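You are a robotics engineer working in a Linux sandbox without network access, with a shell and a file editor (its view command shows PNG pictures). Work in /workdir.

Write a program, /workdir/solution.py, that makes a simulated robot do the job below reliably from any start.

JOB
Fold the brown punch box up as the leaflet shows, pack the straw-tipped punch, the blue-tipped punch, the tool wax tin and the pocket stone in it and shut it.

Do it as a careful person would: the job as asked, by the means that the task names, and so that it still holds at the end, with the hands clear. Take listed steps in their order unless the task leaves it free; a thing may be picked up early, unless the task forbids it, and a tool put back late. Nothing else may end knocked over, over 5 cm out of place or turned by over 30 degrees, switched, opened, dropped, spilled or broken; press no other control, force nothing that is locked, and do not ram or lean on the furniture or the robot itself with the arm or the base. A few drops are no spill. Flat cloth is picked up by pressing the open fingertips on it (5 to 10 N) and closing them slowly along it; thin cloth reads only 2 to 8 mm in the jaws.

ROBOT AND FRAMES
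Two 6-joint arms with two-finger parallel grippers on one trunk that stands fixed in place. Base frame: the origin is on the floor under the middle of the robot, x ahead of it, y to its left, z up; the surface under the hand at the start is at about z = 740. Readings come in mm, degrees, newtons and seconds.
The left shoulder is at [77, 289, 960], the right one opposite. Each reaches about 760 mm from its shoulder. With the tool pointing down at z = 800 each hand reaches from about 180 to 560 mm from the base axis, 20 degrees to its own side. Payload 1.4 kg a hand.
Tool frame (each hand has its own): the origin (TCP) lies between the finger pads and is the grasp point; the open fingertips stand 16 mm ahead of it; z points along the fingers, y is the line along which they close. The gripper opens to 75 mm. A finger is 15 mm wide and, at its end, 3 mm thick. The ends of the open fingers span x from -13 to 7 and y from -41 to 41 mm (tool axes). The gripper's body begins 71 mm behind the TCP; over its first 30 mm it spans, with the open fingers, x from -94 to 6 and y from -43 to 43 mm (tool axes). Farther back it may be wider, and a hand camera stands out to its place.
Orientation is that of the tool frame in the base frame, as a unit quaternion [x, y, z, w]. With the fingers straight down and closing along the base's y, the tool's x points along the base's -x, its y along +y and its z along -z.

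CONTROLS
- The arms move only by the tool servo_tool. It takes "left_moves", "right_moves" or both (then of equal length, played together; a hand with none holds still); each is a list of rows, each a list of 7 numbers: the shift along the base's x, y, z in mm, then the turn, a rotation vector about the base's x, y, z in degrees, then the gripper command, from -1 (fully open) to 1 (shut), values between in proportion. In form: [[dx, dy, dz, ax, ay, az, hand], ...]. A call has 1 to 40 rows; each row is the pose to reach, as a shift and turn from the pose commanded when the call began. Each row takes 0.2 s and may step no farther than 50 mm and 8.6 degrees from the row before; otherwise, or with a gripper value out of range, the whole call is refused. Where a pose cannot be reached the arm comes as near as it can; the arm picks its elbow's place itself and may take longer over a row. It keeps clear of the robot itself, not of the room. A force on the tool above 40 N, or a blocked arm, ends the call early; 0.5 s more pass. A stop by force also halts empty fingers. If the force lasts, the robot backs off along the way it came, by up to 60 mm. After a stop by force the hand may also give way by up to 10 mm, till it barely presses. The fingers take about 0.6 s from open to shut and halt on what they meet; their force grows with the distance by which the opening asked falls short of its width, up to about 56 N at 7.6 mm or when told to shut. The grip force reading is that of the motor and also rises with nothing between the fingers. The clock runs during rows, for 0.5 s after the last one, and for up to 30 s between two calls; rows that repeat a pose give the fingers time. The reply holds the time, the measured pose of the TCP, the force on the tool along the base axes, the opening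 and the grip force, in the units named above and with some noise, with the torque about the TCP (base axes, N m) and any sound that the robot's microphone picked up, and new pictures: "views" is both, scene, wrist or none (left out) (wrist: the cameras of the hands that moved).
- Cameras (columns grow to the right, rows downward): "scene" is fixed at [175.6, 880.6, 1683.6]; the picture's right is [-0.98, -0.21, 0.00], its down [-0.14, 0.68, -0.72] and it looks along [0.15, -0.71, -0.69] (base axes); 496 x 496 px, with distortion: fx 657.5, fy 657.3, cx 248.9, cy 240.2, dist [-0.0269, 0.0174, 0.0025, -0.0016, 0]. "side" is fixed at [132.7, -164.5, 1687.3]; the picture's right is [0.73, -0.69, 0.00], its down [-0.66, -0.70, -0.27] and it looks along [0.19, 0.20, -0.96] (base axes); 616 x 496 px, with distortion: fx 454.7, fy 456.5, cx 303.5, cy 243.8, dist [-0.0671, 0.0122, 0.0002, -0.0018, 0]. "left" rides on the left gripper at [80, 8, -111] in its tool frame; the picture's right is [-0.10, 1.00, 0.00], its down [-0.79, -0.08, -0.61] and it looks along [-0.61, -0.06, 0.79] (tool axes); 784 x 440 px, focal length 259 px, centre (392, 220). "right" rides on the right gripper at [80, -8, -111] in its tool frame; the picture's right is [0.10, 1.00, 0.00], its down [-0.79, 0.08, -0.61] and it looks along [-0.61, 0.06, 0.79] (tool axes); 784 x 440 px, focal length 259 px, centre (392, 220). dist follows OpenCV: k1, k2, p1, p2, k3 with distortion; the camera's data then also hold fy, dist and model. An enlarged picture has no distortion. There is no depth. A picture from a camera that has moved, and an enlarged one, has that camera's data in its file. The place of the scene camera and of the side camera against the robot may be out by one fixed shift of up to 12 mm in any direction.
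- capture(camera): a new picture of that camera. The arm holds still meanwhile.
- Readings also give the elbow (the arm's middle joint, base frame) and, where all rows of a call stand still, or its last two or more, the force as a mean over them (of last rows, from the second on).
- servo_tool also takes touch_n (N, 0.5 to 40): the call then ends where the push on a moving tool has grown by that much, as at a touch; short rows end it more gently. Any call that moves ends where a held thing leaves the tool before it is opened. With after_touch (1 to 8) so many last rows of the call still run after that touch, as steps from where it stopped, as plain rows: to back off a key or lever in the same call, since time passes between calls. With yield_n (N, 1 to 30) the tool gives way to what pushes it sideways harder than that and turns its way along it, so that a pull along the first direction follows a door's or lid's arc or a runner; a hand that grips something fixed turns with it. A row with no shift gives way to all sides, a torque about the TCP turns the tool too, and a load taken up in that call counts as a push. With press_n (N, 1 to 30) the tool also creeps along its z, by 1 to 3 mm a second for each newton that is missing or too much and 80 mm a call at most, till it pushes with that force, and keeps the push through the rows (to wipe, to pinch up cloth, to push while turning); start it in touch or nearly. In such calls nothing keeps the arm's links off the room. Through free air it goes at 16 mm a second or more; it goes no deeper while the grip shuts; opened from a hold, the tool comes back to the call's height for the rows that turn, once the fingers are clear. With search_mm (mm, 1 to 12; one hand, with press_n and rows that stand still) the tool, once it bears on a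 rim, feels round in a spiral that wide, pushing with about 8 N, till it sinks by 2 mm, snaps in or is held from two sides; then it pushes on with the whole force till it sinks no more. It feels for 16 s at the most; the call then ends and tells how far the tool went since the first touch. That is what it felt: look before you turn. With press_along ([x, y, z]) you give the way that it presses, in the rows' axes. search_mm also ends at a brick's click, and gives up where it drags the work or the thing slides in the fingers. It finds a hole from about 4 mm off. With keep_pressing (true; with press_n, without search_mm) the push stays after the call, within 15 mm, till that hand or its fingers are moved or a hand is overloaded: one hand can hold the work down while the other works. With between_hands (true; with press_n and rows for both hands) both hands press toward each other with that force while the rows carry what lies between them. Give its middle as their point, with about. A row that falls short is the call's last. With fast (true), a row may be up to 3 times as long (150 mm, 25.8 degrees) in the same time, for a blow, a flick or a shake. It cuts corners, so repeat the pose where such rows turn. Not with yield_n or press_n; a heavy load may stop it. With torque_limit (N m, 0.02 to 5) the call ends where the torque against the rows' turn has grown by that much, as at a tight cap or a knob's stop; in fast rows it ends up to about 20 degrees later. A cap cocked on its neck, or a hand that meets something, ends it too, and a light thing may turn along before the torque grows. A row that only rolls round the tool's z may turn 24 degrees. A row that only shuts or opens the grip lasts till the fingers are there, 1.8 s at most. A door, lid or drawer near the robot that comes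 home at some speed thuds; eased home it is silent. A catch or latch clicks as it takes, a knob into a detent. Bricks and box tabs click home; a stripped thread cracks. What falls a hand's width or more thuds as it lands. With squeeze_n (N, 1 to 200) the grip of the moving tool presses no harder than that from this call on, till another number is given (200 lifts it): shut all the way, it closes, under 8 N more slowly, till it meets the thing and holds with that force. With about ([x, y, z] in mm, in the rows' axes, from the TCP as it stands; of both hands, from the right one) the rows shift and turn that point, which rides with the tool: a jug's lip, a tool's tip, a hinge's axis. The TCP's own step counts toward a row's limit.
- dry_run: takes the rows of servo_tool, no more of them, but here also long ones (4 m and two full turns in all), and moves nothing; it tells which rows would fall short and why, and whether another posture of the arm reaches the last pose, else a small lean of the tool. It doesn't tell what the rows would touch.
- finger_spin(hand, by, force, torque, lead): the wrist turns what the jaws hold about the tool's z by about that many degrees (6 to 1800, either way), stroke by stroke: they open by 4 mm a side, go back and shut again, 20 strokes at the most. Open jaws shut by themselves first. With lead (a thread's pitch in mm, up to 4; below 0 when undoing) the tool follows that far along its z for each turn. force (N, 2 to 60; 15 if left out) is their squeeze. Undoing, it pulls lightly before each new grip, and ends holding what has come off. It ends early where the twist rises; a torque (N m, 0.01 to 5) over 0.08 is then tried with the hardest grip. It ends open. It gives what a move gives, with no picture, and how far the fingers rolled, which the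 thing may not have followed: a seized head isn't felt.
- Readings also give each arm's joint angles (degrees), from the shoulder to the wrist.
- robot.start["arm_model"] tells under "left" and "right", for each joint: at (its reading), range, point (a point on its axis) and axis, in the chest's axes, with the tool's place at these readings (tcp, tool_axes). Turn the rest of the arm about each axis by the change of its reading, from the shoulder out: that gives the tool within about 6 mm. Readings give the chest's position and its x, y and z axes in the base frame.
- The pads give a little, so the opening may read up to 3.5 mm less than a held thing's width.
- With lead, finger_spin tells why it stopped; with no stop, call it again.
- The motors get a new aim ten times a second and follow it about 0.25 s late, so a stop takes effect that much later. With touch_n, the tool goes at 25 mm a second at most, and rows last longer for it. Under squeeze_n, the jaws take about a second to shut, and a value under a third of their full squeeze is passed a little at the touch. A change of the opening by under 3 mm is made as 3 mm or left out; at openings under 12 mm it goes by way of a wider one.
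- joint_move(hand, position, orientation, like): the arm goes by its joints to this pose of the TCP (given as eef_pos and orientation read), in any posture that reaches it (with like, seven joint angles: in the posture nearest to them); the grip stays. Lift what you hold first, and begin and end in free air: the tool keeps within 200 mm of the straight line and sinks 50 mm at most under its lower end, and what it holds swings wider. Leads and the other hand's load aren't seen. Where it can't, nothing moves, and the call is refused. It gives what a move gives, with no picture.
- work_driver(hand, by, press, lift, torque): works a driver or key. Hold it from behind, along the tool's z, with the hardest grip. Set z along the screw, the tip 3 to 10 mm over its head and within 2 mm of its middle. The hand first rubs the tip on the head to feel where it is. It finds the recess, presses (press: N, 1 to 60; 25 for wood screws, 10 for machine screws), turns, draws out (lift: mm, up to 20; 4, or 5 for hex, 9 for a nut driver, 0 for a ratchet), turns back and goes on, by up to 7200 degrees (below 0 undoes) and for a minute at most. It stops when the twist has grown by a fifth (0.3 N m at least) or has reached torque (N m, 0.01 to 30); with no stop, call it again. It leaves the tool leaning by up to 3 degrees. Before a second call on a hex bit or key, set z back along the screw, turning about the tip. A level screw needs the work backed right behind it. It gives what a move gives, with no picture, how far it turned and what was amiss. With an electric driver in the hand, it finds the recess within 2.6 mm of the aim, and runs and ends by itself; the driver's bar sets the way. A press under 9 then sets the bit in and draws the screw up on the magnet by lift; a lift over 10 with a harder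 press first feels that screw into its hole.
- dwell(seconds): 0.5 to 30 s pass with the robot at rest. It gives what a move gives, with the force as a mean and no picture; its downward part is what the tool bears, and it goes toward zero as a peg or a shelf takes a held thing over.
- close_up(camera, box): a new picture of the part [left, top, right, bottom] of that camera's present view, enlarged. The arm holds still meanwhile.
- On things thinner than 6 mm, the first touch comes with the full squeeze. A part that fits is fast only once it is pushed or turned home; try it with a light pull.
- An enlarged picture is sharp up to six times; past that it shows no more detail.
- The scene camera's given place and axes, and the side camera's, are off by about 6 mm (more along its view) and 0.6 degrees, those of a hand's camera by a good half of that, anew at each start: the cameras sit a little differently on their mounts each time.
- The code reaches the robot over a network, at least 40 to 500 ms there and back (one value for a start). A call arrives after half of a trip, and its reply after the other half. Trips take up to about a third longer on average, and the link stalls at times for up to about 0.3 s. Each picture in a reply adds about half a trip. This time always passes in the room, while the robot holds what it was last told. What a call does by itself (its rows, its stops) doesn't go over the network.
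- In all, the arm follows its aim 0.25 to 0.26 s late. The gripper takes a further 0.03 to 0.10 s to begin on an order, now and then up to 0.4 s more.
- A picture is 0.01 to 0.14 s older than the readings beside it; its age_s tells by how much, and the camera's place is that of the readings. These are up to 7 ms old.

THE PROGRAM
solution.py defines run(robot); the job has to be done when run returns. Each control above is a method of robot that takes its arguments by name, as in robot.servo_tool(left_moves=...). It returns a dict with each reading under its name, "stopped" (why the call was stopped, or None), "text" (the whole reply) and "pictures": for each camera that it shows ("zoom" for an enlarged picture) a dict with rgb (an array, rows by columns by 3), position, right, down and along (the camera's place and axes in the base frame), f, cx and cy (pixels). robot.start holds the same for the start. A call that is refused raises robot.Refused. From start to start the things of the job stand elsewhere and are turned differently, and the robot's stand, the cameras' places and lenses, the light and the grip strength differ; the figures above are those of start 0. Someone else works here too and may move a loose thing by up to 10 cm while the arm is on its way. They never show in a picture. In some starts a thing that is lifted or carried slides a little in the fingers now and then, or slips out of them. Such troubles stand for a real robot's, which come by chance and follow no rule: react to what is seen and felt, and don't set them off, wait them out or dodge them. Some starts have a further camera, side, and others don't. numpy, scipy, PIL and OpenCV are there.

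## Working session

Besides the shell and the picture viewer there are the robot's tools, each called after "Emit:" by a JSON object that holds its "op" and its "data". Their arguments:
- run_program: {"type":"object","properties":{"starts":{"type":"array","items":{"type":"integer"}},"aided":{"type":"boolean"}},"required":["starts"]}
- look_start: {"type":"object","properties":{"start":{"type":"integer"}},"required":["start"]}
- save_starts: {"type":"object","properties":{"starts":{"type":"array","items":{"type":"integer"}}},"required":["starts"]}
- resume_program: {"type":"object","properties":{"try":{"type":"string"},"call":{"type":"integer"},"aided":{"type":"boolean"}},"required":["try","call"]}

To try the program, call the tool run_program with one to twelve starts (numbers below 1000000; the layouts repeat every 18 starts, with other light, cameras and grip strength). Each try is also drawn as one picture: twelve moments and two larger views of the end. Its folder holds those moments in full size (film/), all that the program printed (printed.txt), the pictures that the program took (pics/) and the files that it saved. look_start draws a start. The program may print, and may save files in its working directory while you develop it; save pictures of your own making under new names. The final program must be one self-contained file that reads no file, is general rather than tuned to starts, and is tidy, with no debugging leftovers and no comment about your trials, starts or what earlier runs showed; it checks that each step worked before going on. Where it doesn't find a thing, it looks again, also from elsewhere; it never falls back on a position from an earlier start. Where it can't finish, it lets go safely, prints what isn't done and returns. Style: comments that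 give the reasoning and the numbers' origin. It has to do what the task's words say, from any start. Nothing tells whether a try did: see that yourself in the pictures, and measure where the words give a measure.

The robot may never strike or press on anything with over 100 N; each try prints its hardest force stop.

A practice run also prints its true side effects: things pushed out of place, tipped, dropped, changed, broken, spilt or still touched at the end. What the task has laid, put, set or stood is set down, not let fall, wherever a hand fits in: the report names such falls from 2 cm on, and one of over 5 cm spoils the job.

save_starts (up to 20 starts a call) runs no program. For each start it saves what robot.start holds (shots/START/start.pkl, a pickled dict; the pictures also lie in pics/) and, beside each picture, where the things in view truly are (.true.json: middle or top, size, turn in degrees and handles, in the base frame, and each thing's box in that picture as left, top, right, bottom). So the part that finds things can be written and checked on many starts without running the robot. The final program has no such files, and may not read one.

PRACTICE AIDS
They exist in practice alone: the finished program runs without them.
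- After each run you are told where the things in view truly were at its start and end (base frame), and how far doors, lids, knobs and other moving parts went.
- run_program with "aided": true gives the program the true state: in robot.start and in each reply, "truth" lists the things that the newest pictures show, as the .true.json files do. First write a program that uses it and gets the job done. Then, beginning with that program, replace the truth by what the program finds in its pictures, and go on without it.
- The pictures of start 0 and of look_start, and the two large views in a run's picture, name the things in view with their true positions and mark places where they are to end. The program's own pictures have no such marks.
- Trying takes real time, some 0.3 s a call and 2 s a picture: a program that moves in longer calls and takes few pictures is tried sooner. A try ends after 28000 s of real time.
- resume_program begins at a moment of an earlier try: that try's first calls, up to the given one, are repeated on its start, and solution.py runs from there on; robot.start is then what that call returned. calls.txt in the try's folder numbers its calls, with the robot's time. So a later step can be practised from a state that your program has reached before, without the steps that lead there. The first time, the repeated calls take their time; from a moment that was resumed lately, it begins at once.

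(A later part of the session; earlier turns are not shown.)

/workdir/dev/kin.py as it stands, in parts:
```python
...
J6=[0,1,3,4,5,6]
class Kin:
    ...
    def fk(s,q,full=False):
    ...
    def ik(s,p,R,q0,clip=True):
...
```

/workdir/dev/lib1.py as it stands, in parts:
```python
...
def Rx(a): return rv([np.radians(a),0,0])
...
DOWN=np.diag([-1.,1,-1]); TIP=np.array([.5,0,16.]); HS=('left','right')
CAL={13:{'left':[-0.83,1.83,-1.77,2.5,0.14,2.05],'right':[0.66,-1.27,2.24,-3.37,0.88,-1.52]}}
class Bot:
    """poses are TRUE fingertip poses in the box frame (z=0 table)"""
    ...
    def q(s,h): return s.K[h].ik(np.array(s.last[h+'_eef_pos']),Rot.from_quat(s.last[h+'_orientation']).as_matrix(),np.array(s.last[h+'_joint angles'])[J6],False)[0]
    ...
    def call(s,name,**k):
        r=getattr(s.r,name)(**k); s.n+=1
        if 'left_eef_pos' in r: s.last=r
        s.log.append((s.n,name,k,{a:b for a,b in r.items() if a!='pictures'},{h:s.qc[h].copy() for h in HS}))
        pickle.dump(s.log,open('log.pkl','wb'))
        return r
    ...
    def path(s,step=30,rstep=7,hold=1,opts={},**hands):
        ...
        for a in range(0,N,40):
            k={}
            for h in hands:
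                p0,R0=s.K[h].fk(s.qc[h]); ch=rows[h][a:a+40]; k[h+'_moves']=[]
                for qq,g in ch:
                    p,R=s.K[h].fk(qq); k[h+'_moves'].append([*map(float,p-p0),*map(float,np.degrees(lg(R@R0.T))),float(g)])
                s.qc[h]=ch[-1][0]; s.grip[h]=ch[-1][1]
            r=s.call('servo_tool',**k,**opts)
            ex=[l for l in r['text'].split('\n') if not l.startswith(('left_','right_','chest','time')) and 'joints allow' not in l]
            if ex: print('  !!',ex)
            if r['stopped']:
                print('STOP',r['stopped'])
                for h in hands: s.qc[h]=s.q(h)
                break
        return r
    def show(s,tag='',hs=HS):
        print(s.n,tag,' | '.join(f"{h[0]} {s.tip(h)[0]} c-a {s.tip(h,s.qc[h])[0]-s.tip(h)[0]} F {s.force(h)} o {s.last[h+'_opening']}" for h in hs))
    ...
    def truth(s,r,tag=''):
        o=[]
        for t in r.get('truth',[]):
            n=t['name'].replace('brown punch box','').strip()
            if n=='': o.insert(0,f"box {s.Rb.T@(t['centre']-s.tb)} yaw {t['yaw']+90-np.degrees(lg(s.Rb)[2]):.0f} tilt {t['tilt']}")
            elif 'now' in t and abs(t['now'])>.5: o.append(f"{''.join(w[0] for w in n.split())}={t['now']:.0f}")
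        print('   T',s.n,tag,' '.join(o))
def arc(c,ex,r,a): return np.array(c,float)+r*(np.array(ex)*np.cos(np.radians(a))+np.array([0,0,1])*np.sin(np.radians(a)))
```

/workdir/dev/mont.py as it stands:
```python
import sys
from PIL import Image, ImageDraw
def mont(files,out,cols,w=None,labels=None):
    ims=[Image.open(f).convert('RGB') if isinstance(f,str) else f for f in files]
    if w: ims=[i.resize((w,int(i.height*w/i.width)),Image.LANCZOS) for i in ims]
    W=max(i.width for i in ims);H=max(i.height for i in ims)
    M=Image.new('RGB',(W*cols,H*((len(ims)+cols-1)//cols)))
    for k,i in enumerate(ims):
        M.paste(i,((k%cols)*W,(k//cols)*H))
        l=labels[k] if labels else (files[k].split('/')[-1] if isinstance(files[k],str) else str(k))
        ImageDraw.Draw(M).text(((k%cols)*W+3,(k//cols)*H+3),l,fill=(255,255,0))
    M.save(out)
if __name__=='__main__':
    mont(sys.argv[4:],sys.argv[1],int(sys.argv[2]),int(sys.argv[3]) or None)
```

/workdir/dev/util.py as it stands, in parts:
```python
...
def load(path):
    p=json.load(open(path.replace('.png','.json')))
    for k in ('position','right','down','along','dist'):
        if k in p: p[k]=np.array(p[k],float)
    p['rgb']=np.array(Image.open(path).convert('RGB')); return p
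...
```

```bash
cd /workdir; R=runs/005_start13; head -22 $R/printed.txt; python3 dev/mont.py dev/m1.png 4 400 $(ls $R/pics/*.png | tail -n +5 | head -8)
```

```text
1 above l [-1.2 31.2 16.8] c-a [ 1.2 -1.2 -1.8] F [-0.3  0.6  1. ] o 0.0 | r [   2.9 -135.2   17.4] c-a [-2.9  0.2 -2.4] F [-0.2 -0.6  1.5] o 0.0
2 z8 l [-1.  31.  14.4] c-a [ 1.  -1.  -3.4] F [-0.9  0.7  0.6] o 0.0 | r [   1.9 -135.3    9.7] c-a [-1.9  0.3 -1.7] F [0.1 0.5 0.5] o 0.0
3 z4 l [-0.8 30.6  9.3] c-a [ 0.8 -0.6 -2.3] F [-1.  0.  0.] o 0.0 | r [   1.7 -135.3    5.2] c-a [-1.7  0.3 -1.2] F [0.8 0.3 0.4] o 0.0
4 z0 l [-0.6 30.8  5.3] c-a [ 0.6 -0.8 -2.3] F [-0.8 -0.1  0.2] o 0.0 | r [   1.9 -135.     1.5] c-a [-1.9  0.  -1.5] F [-0.5 -0.8  0.3] o 0.0
5 z-4 l [-0.6 30.7  1. ] c-a [ 0.6 -0.6 -2. ] F [-0.8 -0.1  0.7] o 0.0 | r [   2.2 -135.3    0.3] c-a [-2.2  0.3 -4.3] F [ 0.2 -1.   4.1] o 0.0
6 z-8 l [-0.3 30.1 -0.8] c-a [ 0.2 -0.1 -4.2] F [-1.8  0.9  1.2] o 0.0 | r [   2.1 -135.     0.1] c-a [-2.2  0.  -8.1] F [-2.2 -2.4  6.1] o 0.0
7 z-12 l [ 0.  30.3 -1.3] c-a [-0.  -0.3 -7.7] F [-1.8  1.9  4.2] o 0.0 | r [   1.8 -134.8    0. ] c-a [ -1.8  -0.2 -12. ] F [-3.4 -3.6  9.8] o 0.0
8 z-16 l [-0.4 29.9 -2. ] c-a [  0.4   0.1 -11. ] F [-3.1  1.4  4.4] o 0.0 | r [   1.8 -134.8    0.1] c-a [ -1.8  -0.2 -16.1] F [-2.7 -5.3 11. ] o 0.0
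9  l [-0.4 29.9 -1.9] c-a [  0.4   0.1 -11.1] F [-2.9  3.6  5.1] o 0.0 | r [   1.8 -134.9    0.4] c-a [-1.8 -0.1 -5.4] F [ 1.7 -2.   2.1] o 0.0
   T 10  box [0.4 0.1 1. ] yaw 0 tilt 0
11 y-125 l [-0.3 29.8 -1.9] c-a [  0.3   0.2 -11.1] F [-2.4  2.4  4.7] o 0.0 | r [   3.  -131.1    0.2] c-a [-3.1  6.1 -5.2] F [ 2.  -5.1  3.8] o 0.0
  !! ['stops so far: 1, the hardest at 40 N', 'stopped in row 2 (right hand): the force on the tool passed its limit at 40 N (the readings are from after the stop); the commanded pose is now the measured one']
STOP stopped in row 2 (right hand): the force on the tool passed its limit at 40 N (the readings are from after the stop); the commanded pose is now the measured one
12 y-118 l [-0.5 30.  -0.4] c-a [  0.5   0.  -12.6] F [ 0.2  0.6 -0.8] o 0.0 | r [   1.4 -123.4    4. ] c-a [0. 0. 0.] F [0.1 0.2 1.1] o 0.0
  !! ['stops so far: 1, the hardest at 40 N']
13 y-112 l [-0.5 30.  -0.6] c-a [  0.5   0.  -12.4] F [ 0.5  0.  -1. ] o 0.0 | r [   2.9 -116.2    1.5] c-a [-2.9  4.2 -6.5] F [ 0.7 -2.7  5.6] o 0.0
  !! ['stops so far: 1, the hardest at 40 N']
15 a0 l [-0.6 30.  -0.6] c-a [  0.6   0.  -12.4] F [0.5 0.2 0.7] o 0.0 | r [   2.9 -116.2    1.7] c-a [-2.9  3.7 -0.2] F [ 1.8 -0.8  2.2] o 0.0
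   T 16  box [2.2 4.2 2. ] yaw -1 tilt 0
  !! ['stops so far: 1, the hardest at 40 N']
17 a10 l [-0.5 30.  -0.6] c-a [  0.5   0.  -12.4] F [-0.4  0.6 -0.2] o 0.0 | r [  -0.3 -115.8    1.9] c-a [0.3 3.8 5.8] F [ 0.5 -0.3 -0.7] o 0.0
   T 18  box [2.2 4.2 1. ] yaw -1 tilt 0
```

View /workdir/dev/m1.png

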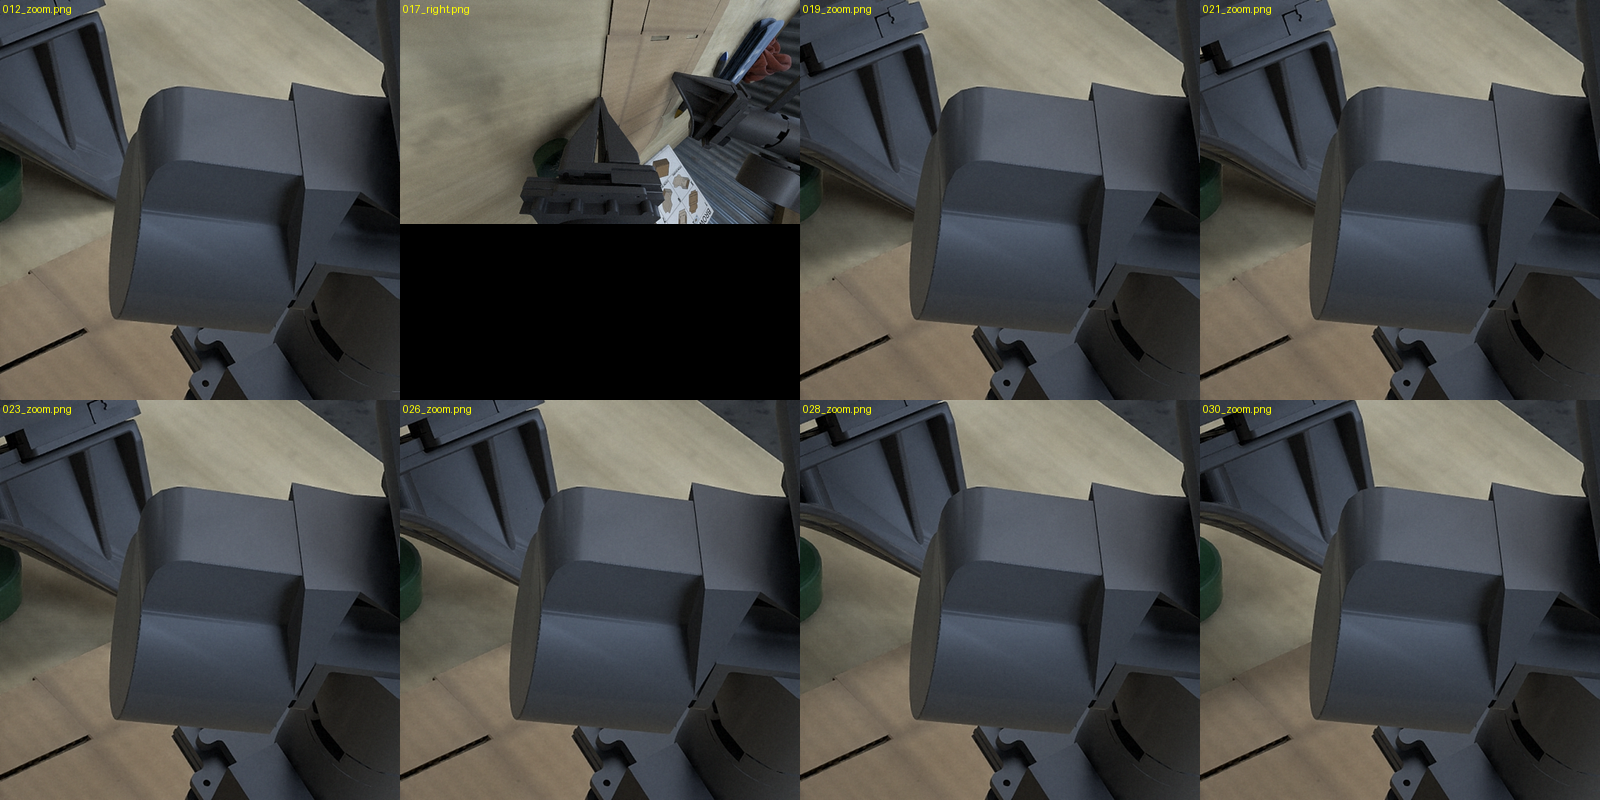

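```bash
cd /workdir; python3 - <<'E'
s=open('dev/lib1.py').read()
s=s.replace("for h in hands: s.qc[h]=s.q(h)\n","for h in HS: s.qc[h]=s.q(h)\n").replace("'joints allow' not in l]","'joints allow' not in l and 'stop' not in l]")
open('dev/lib1.py','w').write(s)
E
cat > solution.py <<'E'
import sys; sys.path.insert(0,'/workdir/dev')
from lib1 import *
def run(robot):
    b=Bot(robot,CAL[13]); b.off['left'][2]=3.5
    RL=Rx(-25)@DOWN; RR=Rx(25)@DOWN
    b.path(left=[([0,60,100],RL,1),([0,30,15],)],right=[([0,-140,100],RR,1),([0,-130,15],)],hold=3); b.show('above')
    b.path(left=[([0,30,-12],)],right=[([0,-130,-2],)],hold=2,step=5); b.show()
    for y in (-127,-124,-121,-118,-115,-112):
        b.path(right=[([0,y,-2],)],hold=1,step=5); b.show(f'y{y}')
    b.call('capture',camera='right')
    for a in (5,10,20,30,45,60,75,90):
        b.path(right=[(arc([0,-76.5,0],[0,-1,0],36,a),)],hold=1,step=5); b.show(f'a{a}')
        b.truth(b.call('capture',camera='right'))
    b.path(right=[([0,-140,36],)],hold=2); b.truth(b.call('capture',camera='right'))
    b.call('dwell',seconds=10); b.truth(b.call('capture',camera='right'))
E
```

```text
(no output)
```

Emit:
{"op": "run_program", "data": {"starts": [13], "aided": true}}

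```text
start 13: the program ran to its end; ended at 36 s after 29 calls; force stops 0; side effects: punch box is still touched; picture: runs/006_start13/film.png
truly, at the start (base frame, mm): brown punch box middle [360.0, -50.0, 741.0], turned -93.0 degrees; straw-tipped punch middle [471.0, 128.0, 749.0], turned -31.0 degrees; brown punch box inside top [361.0, -50.0, 743.0], turned -93.0 degrees; blue-tipped punch middle [395.0, 243.0, 748.0], turned -146.0 degrees; tool wax tin middle [406.0, -231.0, 749.0], turned -53.0 degrees; pocket stone middle [499.0, -212.0, 748.0], turned -100.0 degrees; brown punch box right side middle [354.0, -149.0, 741.0], turned to -0.0 degrees (shut 90.0, open 0.0); brown punch box left front ear middle [276.0, 54.0, 741.0], turned to -0.0 degrees (shut 90.0, open 0.0); brown punch box left side middle [365.0, 49.0, 741.0], turned to -0.0 degrees (shut 90.0, open 0.0); brown punch box right back ear middle [440.0, -154.0, 741.0], turned to 0.0 degrees (shut 90.0, open 0.0); brown punch box right front ear middle [265.0, -144.0, 741.0], turned to -0.0 degrees (shut 90.0, open 0.0); brown punch box left back ear middle [451.0, 44.0, 741.0], turned to 0.0 degrees (shut 90.0, open 0.0); brown punch box front wall middle [273.0, -45.0, 741.0], turned to -0.0 degrees (shut 90.0, open 0.0); brown punch box back wall middle [446.0, -55.0, 741.0], turned to -0.0 degrees (shut 90.0, open 0.0); brown punch box wall top middle [247.0, -44.0, 741.0], turned to -0.0 degrees (shut 90.0, open 0.0); brown punch box inner wall middle [222.0, -42.0, 741.0], turned to -0.0 degrees (shut 90.0, open 0.0)
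truly, at the end (base frame, mm): brown punch box middle [360.0, -51.0, 741.0], turned -93.0 degrees; straw-tipped punch middle [471.0, 128.0, 749.0], turned -31.0 degrees; brown punch box inside top [362.0, -52.0, 743.0], turned -93.0 degrees; blue-tipped punch middle [395.0, 243.0, 748.0], turned -146.0 degrees; tool wax tin middle [406.0, -231.0, 749.0], turned -53.0 degrees; pocket stone middle [499.0, -212.0, 748.0], turned -100.0 degrees; brown punch box left side middle [366.0, 48.0, 741.0], turned to 0.0 degrees (shut 90.0, open 0.0); brown punch box right side middle [355.0, -150.0, 741.0], turned to 0.0 degrees (shut 90.0, open 0.0); brown punch box back wall middle [447.0, -56.0, 741.0], turned to 0.0 degrees (shut 90.0, open 0.0); brown punch box front wall middle [274.0, -47.0, 741.0], turned to 0.0 degrees (shut 90.0, open 0.0); brown punch box left back ear middle [452.0, 43.0, 742.0], turned to 0.0 degrees (shut 90.0, open 0.0); brown punch box right back ear middle [441.0, -155.0, 741.0], turned to 0.0 degrees (shut 90.0, open 0.0); brown punch box left front ear middle [277.0, 52.0, 742.0], turned to -0.0 degrees (shut 90.0, open 0.0); brown punch box right front ear middle [266.0, -145.0, 742.0], turned to 0.0 degrees (shut 90.0, open 0.0); brown punch box wall top middle [248.0, -45.0, 742.0], turned to -0.0 degrees (shut 90.0, open 0.0); brown punch box inner wall middle [222.0, -44.0, 742.0], turned to -0.0 degrees (shut 90.0, open 0.0)
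truly, parts that move: brown punch box right side turns from 90 (shut) to 0 (open) degrees: -0 at the start, -0 to -0 on the way, 0 at the end; brown punch box left front ear turns from 90 (shut) to 0 (open) degrees: -0 at the start, -0 to -0 on the way, -0 at the end; brown punch box left side turns from 90 (shut) to 0 (open) degrees: -0 at the start, -0 to -0 on the way, 0 at the end; brown punch box right back ear turns from 90 (shut) to 0 (open) degrees: 0 at the start, 0 to 0 on the way, 0 at the end; brown punch box right front ear turns from 90 (shut) to 0 (open) degrees: -0 at the start, -0 to -0 on the way, 0 at the end; brown punch box left back ear turns from 90 (shut) to 0 (open) degrees: 0 at the start, 0 to 0 on the way, 0 at the end; brown punch box front wall turns from 90 (shut) to 0 (open) degrees: -0 at the start, -0 to -0 on the way, 0 at the end; brown punch box back wall turns from 90 (shut) to 0 (open) degrees: -0 at the start, -0 to -0 on the way, 0 at the end
 0.5  0.9] o 0.0
3 y-127 l [-1.  29.3  1.7] c-a [  1.    0.7 -13.7] F [-2.3  1.8  5.8] o 0.0 | r [   0.9 -129.3   -0.1] c-a [-1.   2.3 -1.9] F [-1.2 -0.7  2.1] o 0.0
4 y-124 l [-1.  29.3  1.7] c-a [  1.    0.7 -13.7] F [-2.1  2.3  5.8] o 0.0 | r [   0.3 -126.    -0.1] c-a [-0.3  2.  -1.9] F [-2.  -1.1  1.3] o 0.0
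5 y-121 l [-1.  29.2  1.7] c-a [  1.    0.8 -13.7] F [-2.4  2.   5.2] o 0.0 | r [   0.5 -124.1   -0.1] c-a [-0.5  3.1 -1.9] F [-1.  -1.9  1.2] o 0.0
6 y-118 l [-0.9 29.1  1.7] c-a [  0.9   0.9 -13.7] F [-2.2  2.1  5.5] o 0.0 | r [   0.7 -122.6   -0.1] c-a [-0.7  4.6 -1.9] F [-0.7 -2.9  3.6] o 0.0
7 y-115 l [-0.9 29.1  1.7] c-a [  0.9   0.9 -13.7] F [-1.8  1.8  4.7] o 0.0 | r [   0.6 -122.4   -0.1] c-a [-0.6  7.4 -1.9] F [-1.6 -5.2  4.4] o 0.0
8 y-112 l [-0.9 29.1  1.6] c-a [  0.9   0.9 -13.6] F [-1.8  2.3  4.9] o 0.0 | r [   0.6 -122.3   -0.1] c-a [-0.6 10.3 -1.9] F [-1.  -4.9  4.4] o 0.0
10 a5 l [-1.  29.   1.5] c-a [  1.    1.  -13.5] F [-3.   3.8  6.5] o 0.0 | r [   0.4 -122.1   -0. ] c-a [-0.4  9.7  3.2] F [-0.5 -3.  -1.1] o 0.0
   T 11  box [ 0.5 -0.9  1. ] yaw 0 tilt 0
12 a10 l [-1.  29.   1.5] c-a [  1.    1.  -13.5] F [-2.4  4.1  7.3] o 0.0 | r [  -1.3 -122.2    0.8] c-a [ 1.3 10.2  5.5] F [-0.9 -3.7 -0.5] o 0.0
   T 13  box [ 0.5 -0.9  1. ] yaw 0 tilt 0
14 a20 l [-1.  28.9  1.6] c-a [  1.    1.1 -13.6] F [-2.   2.1  5.6] o 0.0 | r [  -1.1 -113.5    7.6] c-a [1.  3.2 4.7] F [ 0.1 -0.1 -1.1] o 0.0
   T 15  box [ 0.5 -0.9  1. ] yaw 0 tilt 0
16 a30 l [-1.  28.9  1.6] c-a [  1.    1.1 -13.6] F [-1.6  2.2  6. ] o 0.0 | r [   0.9 -110.8   13.9] c-a [-0.9  3.1  4.1] F [ 1.1  1.2 -0.1] o 0.0
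   T 17  box [ 0.5 -0.9  1. ] yaw 0 tilt 0
18 a45 l [-1.  28.8  1.6] c-a [  1.    1.2 -13.6] F [-2.5  2.6  5.8] o 0.0 | r [  -0.7 -104.8   20.3] c-a [0.7 2.9 5.1] F [ 0.1  0.2 -1. ] o 0.0
   T 19  box [ 0.5 -0.9  1. ] yaw 0 tilt 0
20 a60 l [-1.  28.8  1.6] c-a [  1.    1.2 -13.6] F [-2.6  2.8  6.3] o 0.0 | r [ -0.  -97.8  26.6] c-a [0.  3.3 4.6] F [ 0.1  0.6 -1.2] o 0.0
   T 21  box [ 0.5 -0.9  1. ] yaw 0 tilt 0
22 a75 l [-1.  28.8  1.6] c-a [  1.    1.2 -13.6] F [-1.   2.5  5.2] o 0.0 | r [ -1.  -88.6  30.8] c-a [1.  2.8 4. ] F [ 0.3 -0.6 -1.7] o 0.0
   T 23  box [ 0.5 -0.9  1. ] yaw 0 tilt 0
24 a90 l [-1.  28.8  1.6] c-a [  1.    1.2 -13.6] F [-1.1  2.3  5.4] o 0.0 | r [ -0.9 -79.1  33.6] c-a [0.8 2.6 2.4] F [-0.5 -1.  -0.1] o 0.0
   T 25  box [ 0.5 -0.9  1. ] yaw 0 tilt 0
   T 27  box [ 0.5 -0.9  1. ] yaw 0 tilt 0
   T 29  box [ 0.5 -0.9  1. ] yaw 0 tilt 0
```

```bash
cd /workdir; cat > solution.py <<'E'
import sys; sys.path.insert(0,'/workdir/dev')
from lib1 import *
def run(robot):
    b=Bot(robot,CAL[13]); b.off['left'][2]=4.5
    RL=Rx(-25)@DOWN; RR=Rx(12)@DOWN
    o=RR@[0,37.5,0]   # from outer pad tip to the tip centre
    b.path(left=[([0,60,100],RL,1),([0,45,15],)],right=[([0,-140,100],RR,-1),(o+[0,-130,15],)],hold=3)
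    b.path(left=[([0,45,-12],)],right=[(o+[0,-130,-2],)],hold=2,step=5); b.show()
    for y in (-124,-118,-112):
        b.path(right=[(o+[0,y,-2],)],hold=1,step=3); b.show(f'y{y}',['right'])
    b.call('capture',camera='right')
    for a in (5,10,20,30,45,60,75,90):
        b.path(right=[(o+arc([0,-76.5,0],[0,-1,0],36,a),)],hold=1,step=5); b.show(f'a{a}',['right'])
        b.truth(b.call('capture',camera='right'))
    b.path(right=[(o+[0,-115,36],)],hold=2); b.truth(b.call('capture',camera='right'))
    b.call('dwell',seconds=10); b.truth(b.call('capture',camera='right'))
E
```

```text
(no output)
```

Emit:
{"op": "run_program", "data": {"starts": [13], "aided": true}}

```text
start 13: the program ran to its end; ended at 33 s after 26 calls; force stops 0; side effects: punch box is still touched; picture: runs/007_start13/film.png
truly, at the start (base frame, mm): brown punch box middle [360.0, -50.0, 741.0], turned -93.0 degrees; straw-tipped punch middle [471.0, 128.0, 749.0], turned -31.0 degrees; brown punch box inside top [361.0, -50.0, 743.0], turned -93.0 degrees; blue-tipped punch middle [395.0, 243.0, 748.0], turned -146.0 degrees; tool wax tin middle [406.0, -231.0, 749.0], turned -53.0 degrees; pocket stone middle [499.0, -212.0, 748.0], turned -100.0 degrees; brown punch box right side middle [354.0, -149.0, 741.0], turned to -0.0 degrees (shut 90.0, open 0.0); brown punch box left front ear middle [276.0, 54.0, 741.0], turned to -0.0 degrees (shut 90.0, open 0.0); brown punch box left side middle [365.0, 49.0, 741.0], turned to -0.0 degrees (shut 90.0, open 0.0); brown punch box right back ear middle [440.0, -154.0, 741.0], turned to 0.0 degrees (shut 90.0, open 0.0); brown punch box right front ear middle [265.0, -144.0, 741.0], turned to -0.0 degrees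 (shut 90.0, open 0.0); brown punch box left back ear middle [451.0, 44.0, 741.0], turned to 0.0 degrees (shut 90.0, open 0.0); brown punch box front wall middle [273.0, -45.0, 741.0], turned to -0.0 degrees (shut 90.0, open 0.0); brown punch box back wall middle [446.0, -55.0, 741.0], turned to -0.0 degrees (shut 90.0, open 0.0); brown punch box wall top middle [247.0, -44.0, 741.0], turned to -0.0 degrees (shut 90.0, open 0.0); brown punch box inner wall middle [222.0, -42.0, 741.0], turned to -0.0 degrees (shut 90.0, open 0.0)
truly, at the end (base frame, mm): brown punch box middle [360.0, -51.0, 741.0], turned -93.0 degrees; straw-tipped punch middle [471.0, 128.0, 749.0], turned -31.0 degrees; brown punch box inside top [362.0, -51.0, 743.0], turned -93.0 degrees; blue-tipped punch middle [395.0, 243.0, 748.0], turned -146.0 degrees; tool wax tin middle [406.0, -231.0, 749.0], turned -53.0 degrees; pocket stone middle [499.0, -212.0, 748.0], turned -100.0 degrees; brown punch box left side middle [365.0, 48.0, 741.0], turned to 0.0 degrees (shut 90.0, open 0.0); brown punch box right side middle [354.0, -150.0, 742.0], turned to 0.2 degrees (shut 90.0, open 0.0); brown punch box left back ear middle [451.0, 43.0, 741.0], turned to 0.0 degrees (shut 90.0, open 0.0); brown punch box back wall middle [447.0, -56.0, 741.0], turned to 0.0 degrees (shut 90.0, open 0.0); brown punch box left front ear middle [276.0, 53.0, 742.0], turned to -0.0 degrees (shut 90.0, open 0.0); brown punch box right front ear middle [265.0, -145.0, 742.0], turned to -0.0 degrees (shut 90.0, open 0.0); brown punch box front wall middle [273.0, -46.0, 742.0], turned to 0.0 degrees (shut 90.0, open 0.0); brown punch box right back ear middle [441.0, -155.0, 742.0], turned to 0.0 degrees (shut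 90.0, open 0.0); brown punch box wall top middle [247.0, -45.0, 742.0], turned to -0.0 degrees (shut 90.0, open 0.0); brown punch box inner wall middle [222.0, -44.0, 742.0], turned to -0.0 degrees (shut 90.0, open 0.0)
truly, parts that move: brown punch box right side turns from 90 (shut) to 0 (open) degrees: -0 at the start, -0 to 0.2 on the way, 0.2 at the end; brown punch box left front ear turns from 90 (shut) to 0 (open) degrees: -0 at the start, -0 to -0 on the way, -0 at the end; brown punch box left side turns from 90 (shut) to 0 (open) degrees: -0 at the start, -0 to -0 on the way, 0 at the end; brown punch box right back ear turns from 90 (shut) to 0 (open) degrees: 0 at the start, 0 to 0 on the way, 0 at the end; brown punch box right front ear turns from 90 (shut) to 0 (open) degrees: -0 at the start, -0 to -0 on the way, -0 at the end; brown punch box left back ear turns from 90 (shut) to 0 (open) degrees: 0 at the start, 0 to 0 on the way, 0 at the end; brown punch box front wall turns from 90 (shut) to 0 (open) degrees: -0 at the start, -0 to -0 on the way, 0 at the end; brown punch box back wall turns from 90 (shut) to 0 (open) degrees: -0 at the start, -0 to -0 on the way, 0 at the end
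2  l [ 0.1 43.6  2.4] c-a [ -0.1   1.4 -14.4] F [-2.2  2.7  6.6] o 0.0 | r [  0.8 -92.9   8.3] c-a [-0.8 -0.4 -2.5] F [-0.1  1.   1.7] o 74.9
3 y-124 r [  0.1 -92.    7.1] c-a [-0.1  4.7 -1.3] F [-2.1 -1.1  1.9] o 74.9
4 y-118 r [ -1.4 -87.4   6.7] c-a [ 1.4  6.  -0.9] F [-0.9 -1.8  1.2] o 74.9
5 y-112 r [ -1.7 -84.7   6.6] c-a [ 1.7  9.3 -0.9] F [-1.9 -1.9  2. ] o 74.9
7 a5 r [ -1.9 -84.4   7.4] c-a [1.9 8.7 3.5] F [-1.3 -1.3 -0.1] o 74.9
   T 8  box [ 0.5 -0.9  1. ] yaw 0 tilt 0
9 a10 r [ -2.4 -84.4   8.8] c-a [2.4 9.2 5.2] F [-3.3 -2.6  0. ] o 74.9
   T 10  box [ 0.5 -0.9  1. ] yaw 0 tilt 0
11 a20 r [  0.5 -79.   16.3] c-a [-0.6  5.3  3.8] F [ 0.4 -1.3 -1. ] o 74.9
   T 12  box [ 0.5 -0.9  1. ] yaw 0 tilt 0
13 a30 r [  0.4 -76.7  21.1] c-a [-0.4  5.7  4.7] F [ 0.2 -0.6 -0.9] o 74.9
   T 14  box [ 0.5 -0.9  1. ] yaw 0 tilt 0
15 a45 r [  1.6 -70.   29.4] c-a [-1.7  4.8  3.9] F [ 0.6  0.4 -0.6] o 74.9
   T 16  box [ 0.5 -0.9  1. ] yaw 0 tilt 0
17 a60 r [  0.2 -60.6  34.7] c-a [-0.3  2.8  4.3] F [ 1.3  0.7 -1.4] o 74.9
   T 18  box [ 0.5 -0.9  1. ] yaw 0 tilt 0
19 a75 r [  0.7 -52.6  38.9] c-a [-0.8  3.5  3.6] F [-1.6 -0.8 -0.5] o 74.9
   T 20  box [ 0.5 -0.9  1. ] yaw 0 tilt 0
21 a90 r [  1.5 -41.6  43.4] c-a [-1.6  1.8  0.4] F [-2.9 -2.1  0.8] o 74.9
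   T 22  box [ 0.5 -0.9  1. ] yaw 0 tilt 0
   T 24  box [ 0.5 -0.9  1. ] yaw 0 tilt 0
   T 26  box [ 0.5 -0.9  1. ] yaw 0 tilt 0
```

```bash
cd /workdir; R=runs/007_start13; python3 - <<'E'
import sys,glob; sys.path.insert(0,'dev')
from mont import *
fs=sorted(glob.glob('runs/007_start13/pics/*right.png'))[1:4]+sorted(glob.glob('runs/006_start13/pics/*right.png'))[1:4]
ims=[Image.open(f).crop((280,140,400,240) if '007_' in f[:10] else (335,140,455,240)).resize((480,400),Image.BICUBIC) for f in fs]
mont(ims,'dev/m1.png',3)
E
```

```text
(no output)
```

View /workdir/dev/m1.png

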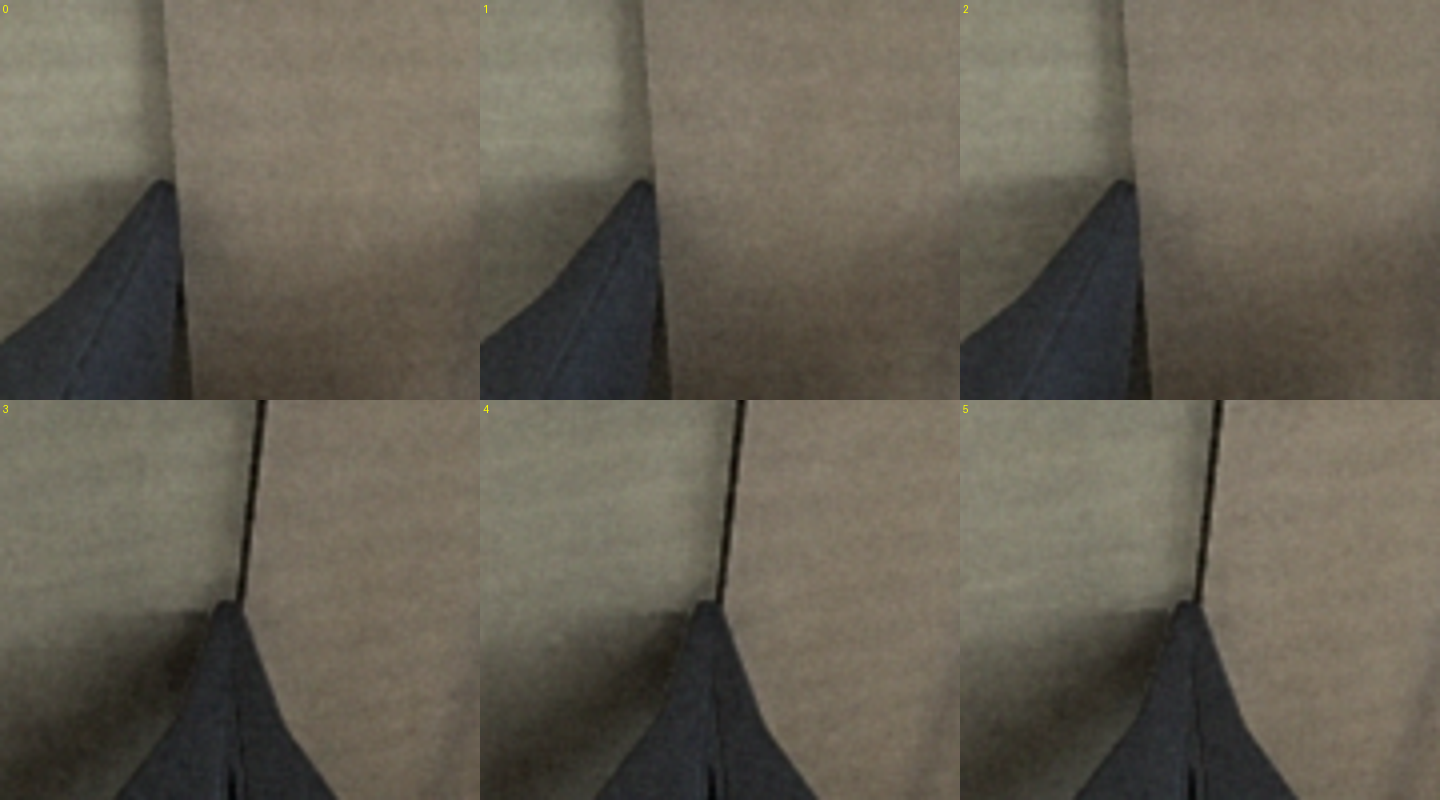

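```bash
cd /workdir; cat > solution.py <<'E'
import sys; sys.path.insert(0,'/workdir/dev')
from lib1 import *
def run(robot):
    b=Bot(robot,CAL[13]); b.off['left'][2]=4.5
    RL=Rx(-25)@DOWN; RR=Rx(8)@DOWN
    o=RR@[0,37.5,0]   # from outer pad tip to the tip centre
    b.path(left=[([0,60,100],RL,1),([0,45,15],)],right=[([0,-140,100],RR,-1),(o+[0,-130,15],)],hold=3)
    b.path(left=[([0,45,-25],)],right=[(o+[0,-130,-3],)],hold=2,step=5); b.show()
    for y in (-118,-108,-98):
        b.path(right=[(o+[0,y,-3],)],hold=1,step=3); b.show(f'y{y}')
    b.call('capture',camera='right')
    for y,z in ((-98,2),(-98,6),(-98,10),(-98,14),(-96,20),(-92,28),(-85,35),(-76,36)):
        b.path(right=[(o+[0,y,z],)],hold=1,step=2); b.show(f'z{z}',['right'])
        b.truth(b.call('capture',camera='right'))
    b.path(right=[(o+[0,-115,36],)],hold=2); b.truth(b.call('capture',camera='right'))
    b.call('dwell',seconds=10); b.truth(b.call('capture',camera='right'))
E
```

```text
(no output)
```

Emit:
{"op": "run_program", "data": {"starts": [13], "aided": true}}

```text
start 13: the program ran to its end; ended at 36 s after 26 calls; force stops 0; side effects: punch box is still touched; picture: runs/008_start13/film.png
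truly, at the start (base frame, mm): brown punch box middle [360.0, -50.0, 741.0], turned -93.0 degrees; straw-tipped punch middle [471.0, 128.0, 749.0], turned -31.0 degrees; brown punch box inside top [361.0, -50.0, 743.0], turned -93.0 degrees; blue-tipped punch middle [395.0, 243.0, 748.0], turned -146.0 degrees; tool wax tin middle [406.0, -231.0, 749.0], turned -53.0 degrees; pocket stone middle [499.0, -212.0, 748.0], turned -100.0 degrees; brown punch box right side middle [354.0, -149.0, 741.0], turned to -0.0 degrees (shut 90.0, open 0.0); brown punch box left front ear middle [276.0, 54.0, 741.0], turned to -0.0 degrees (shut 90.0, open 0.0); brown punch box left side middle [365.0, 49.0, 741.0], turned to -0.0 degrees (shut 90.0, open 0.0); brown punch box right back ear middle [440.0, -154.0, 741.0], turned to 0.0 degrees (shut 90.0, open 0.0); brown punch box right front ear middle [265.0, -144.0, 741.0], turned to -0.0 degrees (shut 90.0, open 0.0); brown punch box left back ear middle [451.0, 44.0, 741.0], turned to 0.0 degrees (shut 90.0, open 0.0); brown punch box front wall middle [273.0, -45.0, 741.0], turned to -0.0 degrees (shut 90.0, open 0.0); brown punch box back wall middle [446.0, -55.0, 741.0], turned to -0.0 degrees (shut 90.0, open 0.0); brown punch box wall top middle [247.0, -44.0, 741.0], turned to -0.0 degrees (shut 90.0, open 0.0); brown punch box inner wall middle [222.0, -42.0, 741.0], turned to -0.0 degrees (shut 90.0, open 0.0)
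truly, at the end (base frame, mm): brown punch box middle [361.0, -53.0, 741.0], turned -93.0 degrees; straw-tipped punch middle [471.0, 128.0, 749.0], turned -31.0 degrees; brown punch box inside top [362.0, -53.0, 743.0], turned -93.0 degrees; blue-tipped punch middle [395.0, 243.0, 748.0], turned -146.0 degrees; tool wax tin middle [406.0, -231.0, 749.0], turned -53.0 degrees; pocket stone middle [499.0, -212.0, 748.0], turned -100.0 degrees; brown punch box left side middle [366.0, 46.0, 742.0], turned to 0.1 degrees (shut 90.0, open 0.0); brown punch box right side middle [355.0, -152.0, 742.0], turned to 0.7 degrees (shut 90.0, open 0.0); brown punch box left back ear middle [452.0, 41.0, 742.0], turned to 0.0 degrees (shut 90.0, open 0.0); brown punch box back wall middle [447.0, -58.0, 741.0], turned to 0.0 degrees (shut 90.0, open 0.0); brown punch box left front ear middle [277.0, 51.0, 742.0], turned to -0.0 degrees (shut 90.0, open 0.0); brown punch box right front ear middle [266.0, -147.0, 742.0], turned to -0.0 degrees (shut 90.0, open 0.0); brown punch box right back ear middle [441.0, -157.0, 742.0], turned to 0.1 degrees (shut 90.0, open 0.0); brown punch box front wall middle [274.0, -48.0, 742.0], turned to 0.0 degrees (shut 90.0, open 0.0); brown punch box wall top middle [248.0, -47.0, 742.0], turned to -0.0 degrees (shut 90.0, open 0.0); brown punch box inner wall middle [223.0, -45.0, 742.0], turned to -0.0 degrees (shut 90.0, open 0.0)
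truly, parts that move: brown punch box right side turns from 90 (shut) to 0 (open) degrees: -0 at the start, -0 to 4.7 on the way, 0.7 at the end; brown punch box left front ear turns from 90 (shut) to 0 (open) degrees: -0 at the start, -0 to -0 on the way, -0 at the end; brown punch box left side turns from 90 (shut) to 0 (open) degrees: -0 at the start, -0 to 0.1 on the way, 0.1 at the end; brown punch box right back ear turns from 90 (shut) to 0 (open) degrees: 0 at the start, 0 to 0.1 on the way, 0.1 at the end; brown punch box right front ear turns from 90 (shut) to 0 (open) degrees: -0 at the start, -0 to -0 on the way, -0 at the end; brown punch box left back ear turns from 90 (shut) to 0 (open) degrees: 0 at the start, 0 to 0 on the way, 0 at the end; brown punch box front wall turns from 90 (shut) to 0 (open) degrees: -0 at the start, -0 to -0 on the way, 0 at the end; brown punch box back wall turns from 90 (shut) to 0 (open) degrees: -0 at the start, -0 to -0 on the way, 0 at the end
2  l [ 1.2 42.8  1.3] c-a [ -1.2   2.2 -26.3] F [-3.2  4.8 11.1] o 0.0 | r [  0.3 -92.5   4.8] c-a [-0.3 -0.4 -2.6] F [-0.4  0.5  2.5] o 74.9
3 y-118 l [ 1.2 42.7  1.3] c-a [ -1.2   2.3 -26.3] F [-3.3  3.8 10.1] o 0.0 | r [ -1.2 -87.    4.2] c-a [ 1.2  6.1 -2. ] F [-1.  -2.   2.2] o 74.9
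4 y-108 l [ 1.3 42.7  1.3] c-a [ -1.3   2.3 -26.3] F [-2.7  5.2 11.4] o 0.0 | r [ -1.  -85.1   3.3] c-a [ 1.  14.2 -1.1] F [-0.6 -4.   1.9] o 74.9
5 y-98 l [ 1.3 42.7  1.3] c-a [ -1.3   2.3 -26.3] F [-3.1  4.6 10.7] o 0.0 | r [ -1.1 -84.6   1.8] c-a [ 1.1 23.8  0.4] F [-0.3 -6.   2.4] o 74.9
7 z2 r [ -1.  -84.6   2.1] c-a [ 1.  23.8  5.1] F [-1.1 -5.1  0.1] o 74.9
   T 8  box [ 0.5 -1.9  1. ] yaw 0 tilt 0
9 z6 r [ -1.4 -84.4   3. ] c-a [ 1.3 23.5  8.2] F [ 0.7 -4.1 -1.4] o 74.9
   T 10  box [ 0.5 -1.9  1. ] yaw 0 tilt 0 rs=1
11 z10 r [ -1.1 -84.7   5.8] c-a [ 1.1 23.8  9.4] F [ 0.7 -3.9 -1.1] o 74.9
   T 12  box [ 0.5 -1.9  1. ] yaw 0 tilt 0 rs=5
13 z14 r [ -1.1 -70.3  15.6] c-a [1.1 9.5 3.6] F [ 0.6  0.  -1.3] o 74.9
   T 14  box [ 0.5 -1.9  1. ] yaw 0 tilt 0 rs=1
15 z20 r [ -0.  -62.5  21.1] c-a [0.  3.7 4.1] F [1.6 0.3 0.5] o 74.9
   T 16  box [ 0.5 -1.9  1. ] yaw 0 tilt 0 rs=1
17 z28 r [ -0.  -58.6  28.7] c-a [0.  3.7 4.6] F [-0.5 -0.8 -0.8] o 74.9
   T 18  box [ 0.6 -2.9  1. ] yaw 0 tilt 0 rs=1
19 z35 r [  1.1 -51.2  35.6] c-a [-1.1  3.3  4.6] F [-0.   0.6 -1.5] o 74.9
   T 20  box [ 0.6 -2.9  1. ] yaw 0 tilt 0 rs=1
21 z36 r [  1.3 -41.6  39.5] c-a [-1.3  2.7  1.7] F [ 0.5 -0.4 -0.4] o 74.9
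   T 22  box [ 0.6 -2.9  1. ] yaw 0 tilt 0 rs=1
   T 24  box [ 0.6 -2.9  1. ] yaw 0 tilt 0 rs=1
   T 26  box [ 1.6 -2.9  1. ] yaw 0 tilt 0 rs=1
```

```bash
cd /workdir; cat > dev/k4.py <<'E'
import sys; sys.path.insert(0,'dev')
from kin import *
import pickle
np.set_printoptions(suppress=True,linewidth=200,precision=2)
am=pickle.load(open('shots/13/start.pkl','rb'))['arm_model']
for run in sys.argv[1:]:
  log=pickle.load(open(run+'/log.pkl','rb'))
  for h in ('left','right'):
    K=Kin(am[h],np.array([0,0,960.]))
    for n,name,k,r,qc in log:
        if name!='servo_tool' or h+'_moves' not in k: continue
        q=K.ik(np.array(r[h+'_eef_pos']),Rot.from_quat(r[h+'_orientation']).as_matrix(),np.array(r[h+'_joint angles'])[J6],False)[0]
        J=K.fk(q,True)[2]; tau=-(J[:3].T@r[h+'_wrist_force']/1000+J[3:].T@r[h+'_torque'])
        print(h[0],n,'dq',qc[h]-q,'tau',tau)
E
python3 dev/k4.py runs/008_start13; python3 dev/k4.py runs/005_start13 | head -22
```

```text
l 1 dq [ 0.02  0.45  0.17 -0.55  0.    0.09] tau [ 0.08  0.36  0.07 -0.11  0.05 -0.04]
l 2 dq [ 0.61  3.24  0.39 -3.46  2.09  0.03] tau [ 0.6   3.41  0.35 -0.88  0.61 -0.  ]
r 1 dq [-0.06 -0.01  0.05 -0.4   0.08  0.  ] tau [ 0.06  0.08 -0.41 -0.41 -0.01  0.02]
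r 2 dq [-0.01  0.31  0.23 -0.55  0.05  0.02] tau [-0.2   0.72  0.27 -0.16  0.13 -0.05]
r 3 dq [ 0.41  0.48 -0.19 -0.97 -0.72  0.49] tau [ 0.37  0.34 -0.38 -0.5  -0.15  0.09]
r 4 dq [ 0.86  0.5  -0.32 -1.59 -2.09  0.99] tau [ 1.    0.13 -0.65 -0.62 -0.53  0.21]
r 5 dq [ 1.19  0.42 -0.46 -2.4  -3.95  1.36] tau [ 1.64  0.16 -0.84 -0.8  -0.89  0.28]
r 7 dq [ 1.2  -0.28 -0.59 -1.57 -3.95  1.37] tau [ 1.24 -0.58 -1.27 -0.74 -0.66  0.23]
r 9 dq [ 1.1  -0.81 -0.55 -1.24 -4.    1.39] tau [ 1.26 -0.65 -0.66 -0.19 -0.71  0.2 ]
r 11 dq [ 1.19 -1.09 -0.44 -1.18 -3.95  1.48] tau [ 1.18 -0.52 -0.57 -0.18 -0.7   0.21]
r 13 dq [ 0.73 -0.58  0.03 -0.84 -0.87  1.08] tau [ 0.07 -0.35 -0.03  0.14 -0.18  0.04]
r 15 dq [ 0.1  -0.56 -0.08  0.16 -0.77  0.29] tau [ 0.16  0.42  0.66  0.33 -0.13  0.06]
r 17 dq [ 0.12 -0.58 -0.17  0.27 -0.74  0.19] tau [ 0.13 -0.4  -0.44 -0.16 -0.14  0.05]
r 19 dq [ 0.15 -0.68  0.02  0.28 -0.75  0.21] tau [-0.21 -0.43 -0.14  0.13 -0.02  0.02]
r 21 dq [ 0.15  0.09 -0.48  0.58 -0.63  0.17] tau [ 0.18 -0.05  0.07  0.12 -0.18  0.06]
r 23 dq [-0.19 -0.72  0.57 -0.54 -0.65 -0.22] tau [-0.08  0.02  0.41  0.3   0.04 -0.12]
l 1 dq [ 0.08  0.37 -0.21 -0.38  0.12  0.09] tau [ 0.09  0.25 -0.04 -0.16  0.04 -0.02]
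l 2 dq [ 0.11  0.55 -0.17 -0.54  0.22  0.09] tau [-0.1   0.03 -0.31 -0.24  0.07  0.06]
l 3 dq [ 0.09  0.35 -0.08 -0.42  0.21  0.07] tau [-0.28 -0.15 -0.32 -0.18  0.07 -0.  ]
l 4 dq [ 0.12  0.33 -0.07 -0.43  0.22  0.1 ] tau [-0.3  -0.05 -0.2  -0.14  0.13 -0.  ]
l 5 dq [ 0.1   0.21  0.13 -0.64  0.18 -0.01] tau [-0.31  0.12 -0.12 -0.16  0.13 -0.  ]
l 6 dq [ 0.06  0.5   0.16 -0.8   0.21  0.04] tau [-0.25  0.03 -0.55 -0.47  0.18 -0.01]
l 7 dq [ 0.11  0.99  0.19 -1.32  0.21 -0.03] tau [ 0.06  1.21 -0.05 -0.46  0.27 -0.  ]
l 8 dq [ 0.11  1.42  0.23 -1.82  0.4   0.07] tau [-0.48  1.14 -0.32 -0.63  0.41 -0.01]
r 1 dq [-0.07  0.39  0.39 -0.33 -0.34 -0.19] tau [ 0.18  0.36  0.08 -0.12  0.04 -0.04]
r 2 dq [-0.1   0.32  0.31 -0.39 -0.44 -0.28] tau [-0.12  0.13  0.07 -0.03  0.13 -0.06]
r 3 dq [-0.1   0.26  0.25 -0.27 -0.44 -0.28] tau [-0.02  0.24  0.34  0.12  0.08 -0.03]
r 4 dq [-0.1   0.31  0.21 -0.17 -0.33 -0.2 ] tau [ 0.18 -0.02 -0.18 -0.12 -0.11  0.02]
r 5 dq [-0.05  0.79  0.3  -0.78 -0.33 -0.13] tau [ 0.31  1.2   0.54 -0.1   0.19 -0.04]
r 6 dq [ 0.14  1.33  0.29 -1.41  0.14 -0.28] tau [ 0.39  1.24 -0.25 -0.69  0.28 -0.01]
r 7 dq [ 0.35  1.88  0.23 -2.06  0.65 -0.29] tau [ 0.57  1.9  -0.47 -1.19  0.52 -0.11]
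r 8 dq [ 0.65  2.38  0.29 -2.83  1.27 -0.18] tau [ 1.1   2.47  0.   -1.01  0.49  0.01]
r 9 dq [ 0.66  0.35  0.36 -0.88  1.27 -0.16] tau [ 0.77  0.84  0.82  0.18  0.03 -0.01]
r 11 dq [ 1.32  0.66  0.44 -1.52  0.26  0.24] tau [ 1.65  1.33  1.03  0.13 -0.3   0.1 ]
r 12 dq [ 1.6   0.85  0.68 -2.68  1.44  1.19] tau [ 0.02  0.32  0.16 -0.03  0.21 -0.1 ]
r 13 dq [ 0.69  1.23  0.23 -1.44 -0.27  0.32] tau [ 0.84  1.59  0.73 -0.17  0.23 -0.07]
r 15 dq [ 0.61  0.13  0.09 -0.01 -0.29  0.17] tau [ 0.46  0.92  0.91  0.23  0.1  -0.05]
r 17 dq [ 0.48 -0.8  -0.29  0.88 -0.38  0.43] tau [ 0.16 -0.06  0.16  0.16 -0.09  0.04]
```

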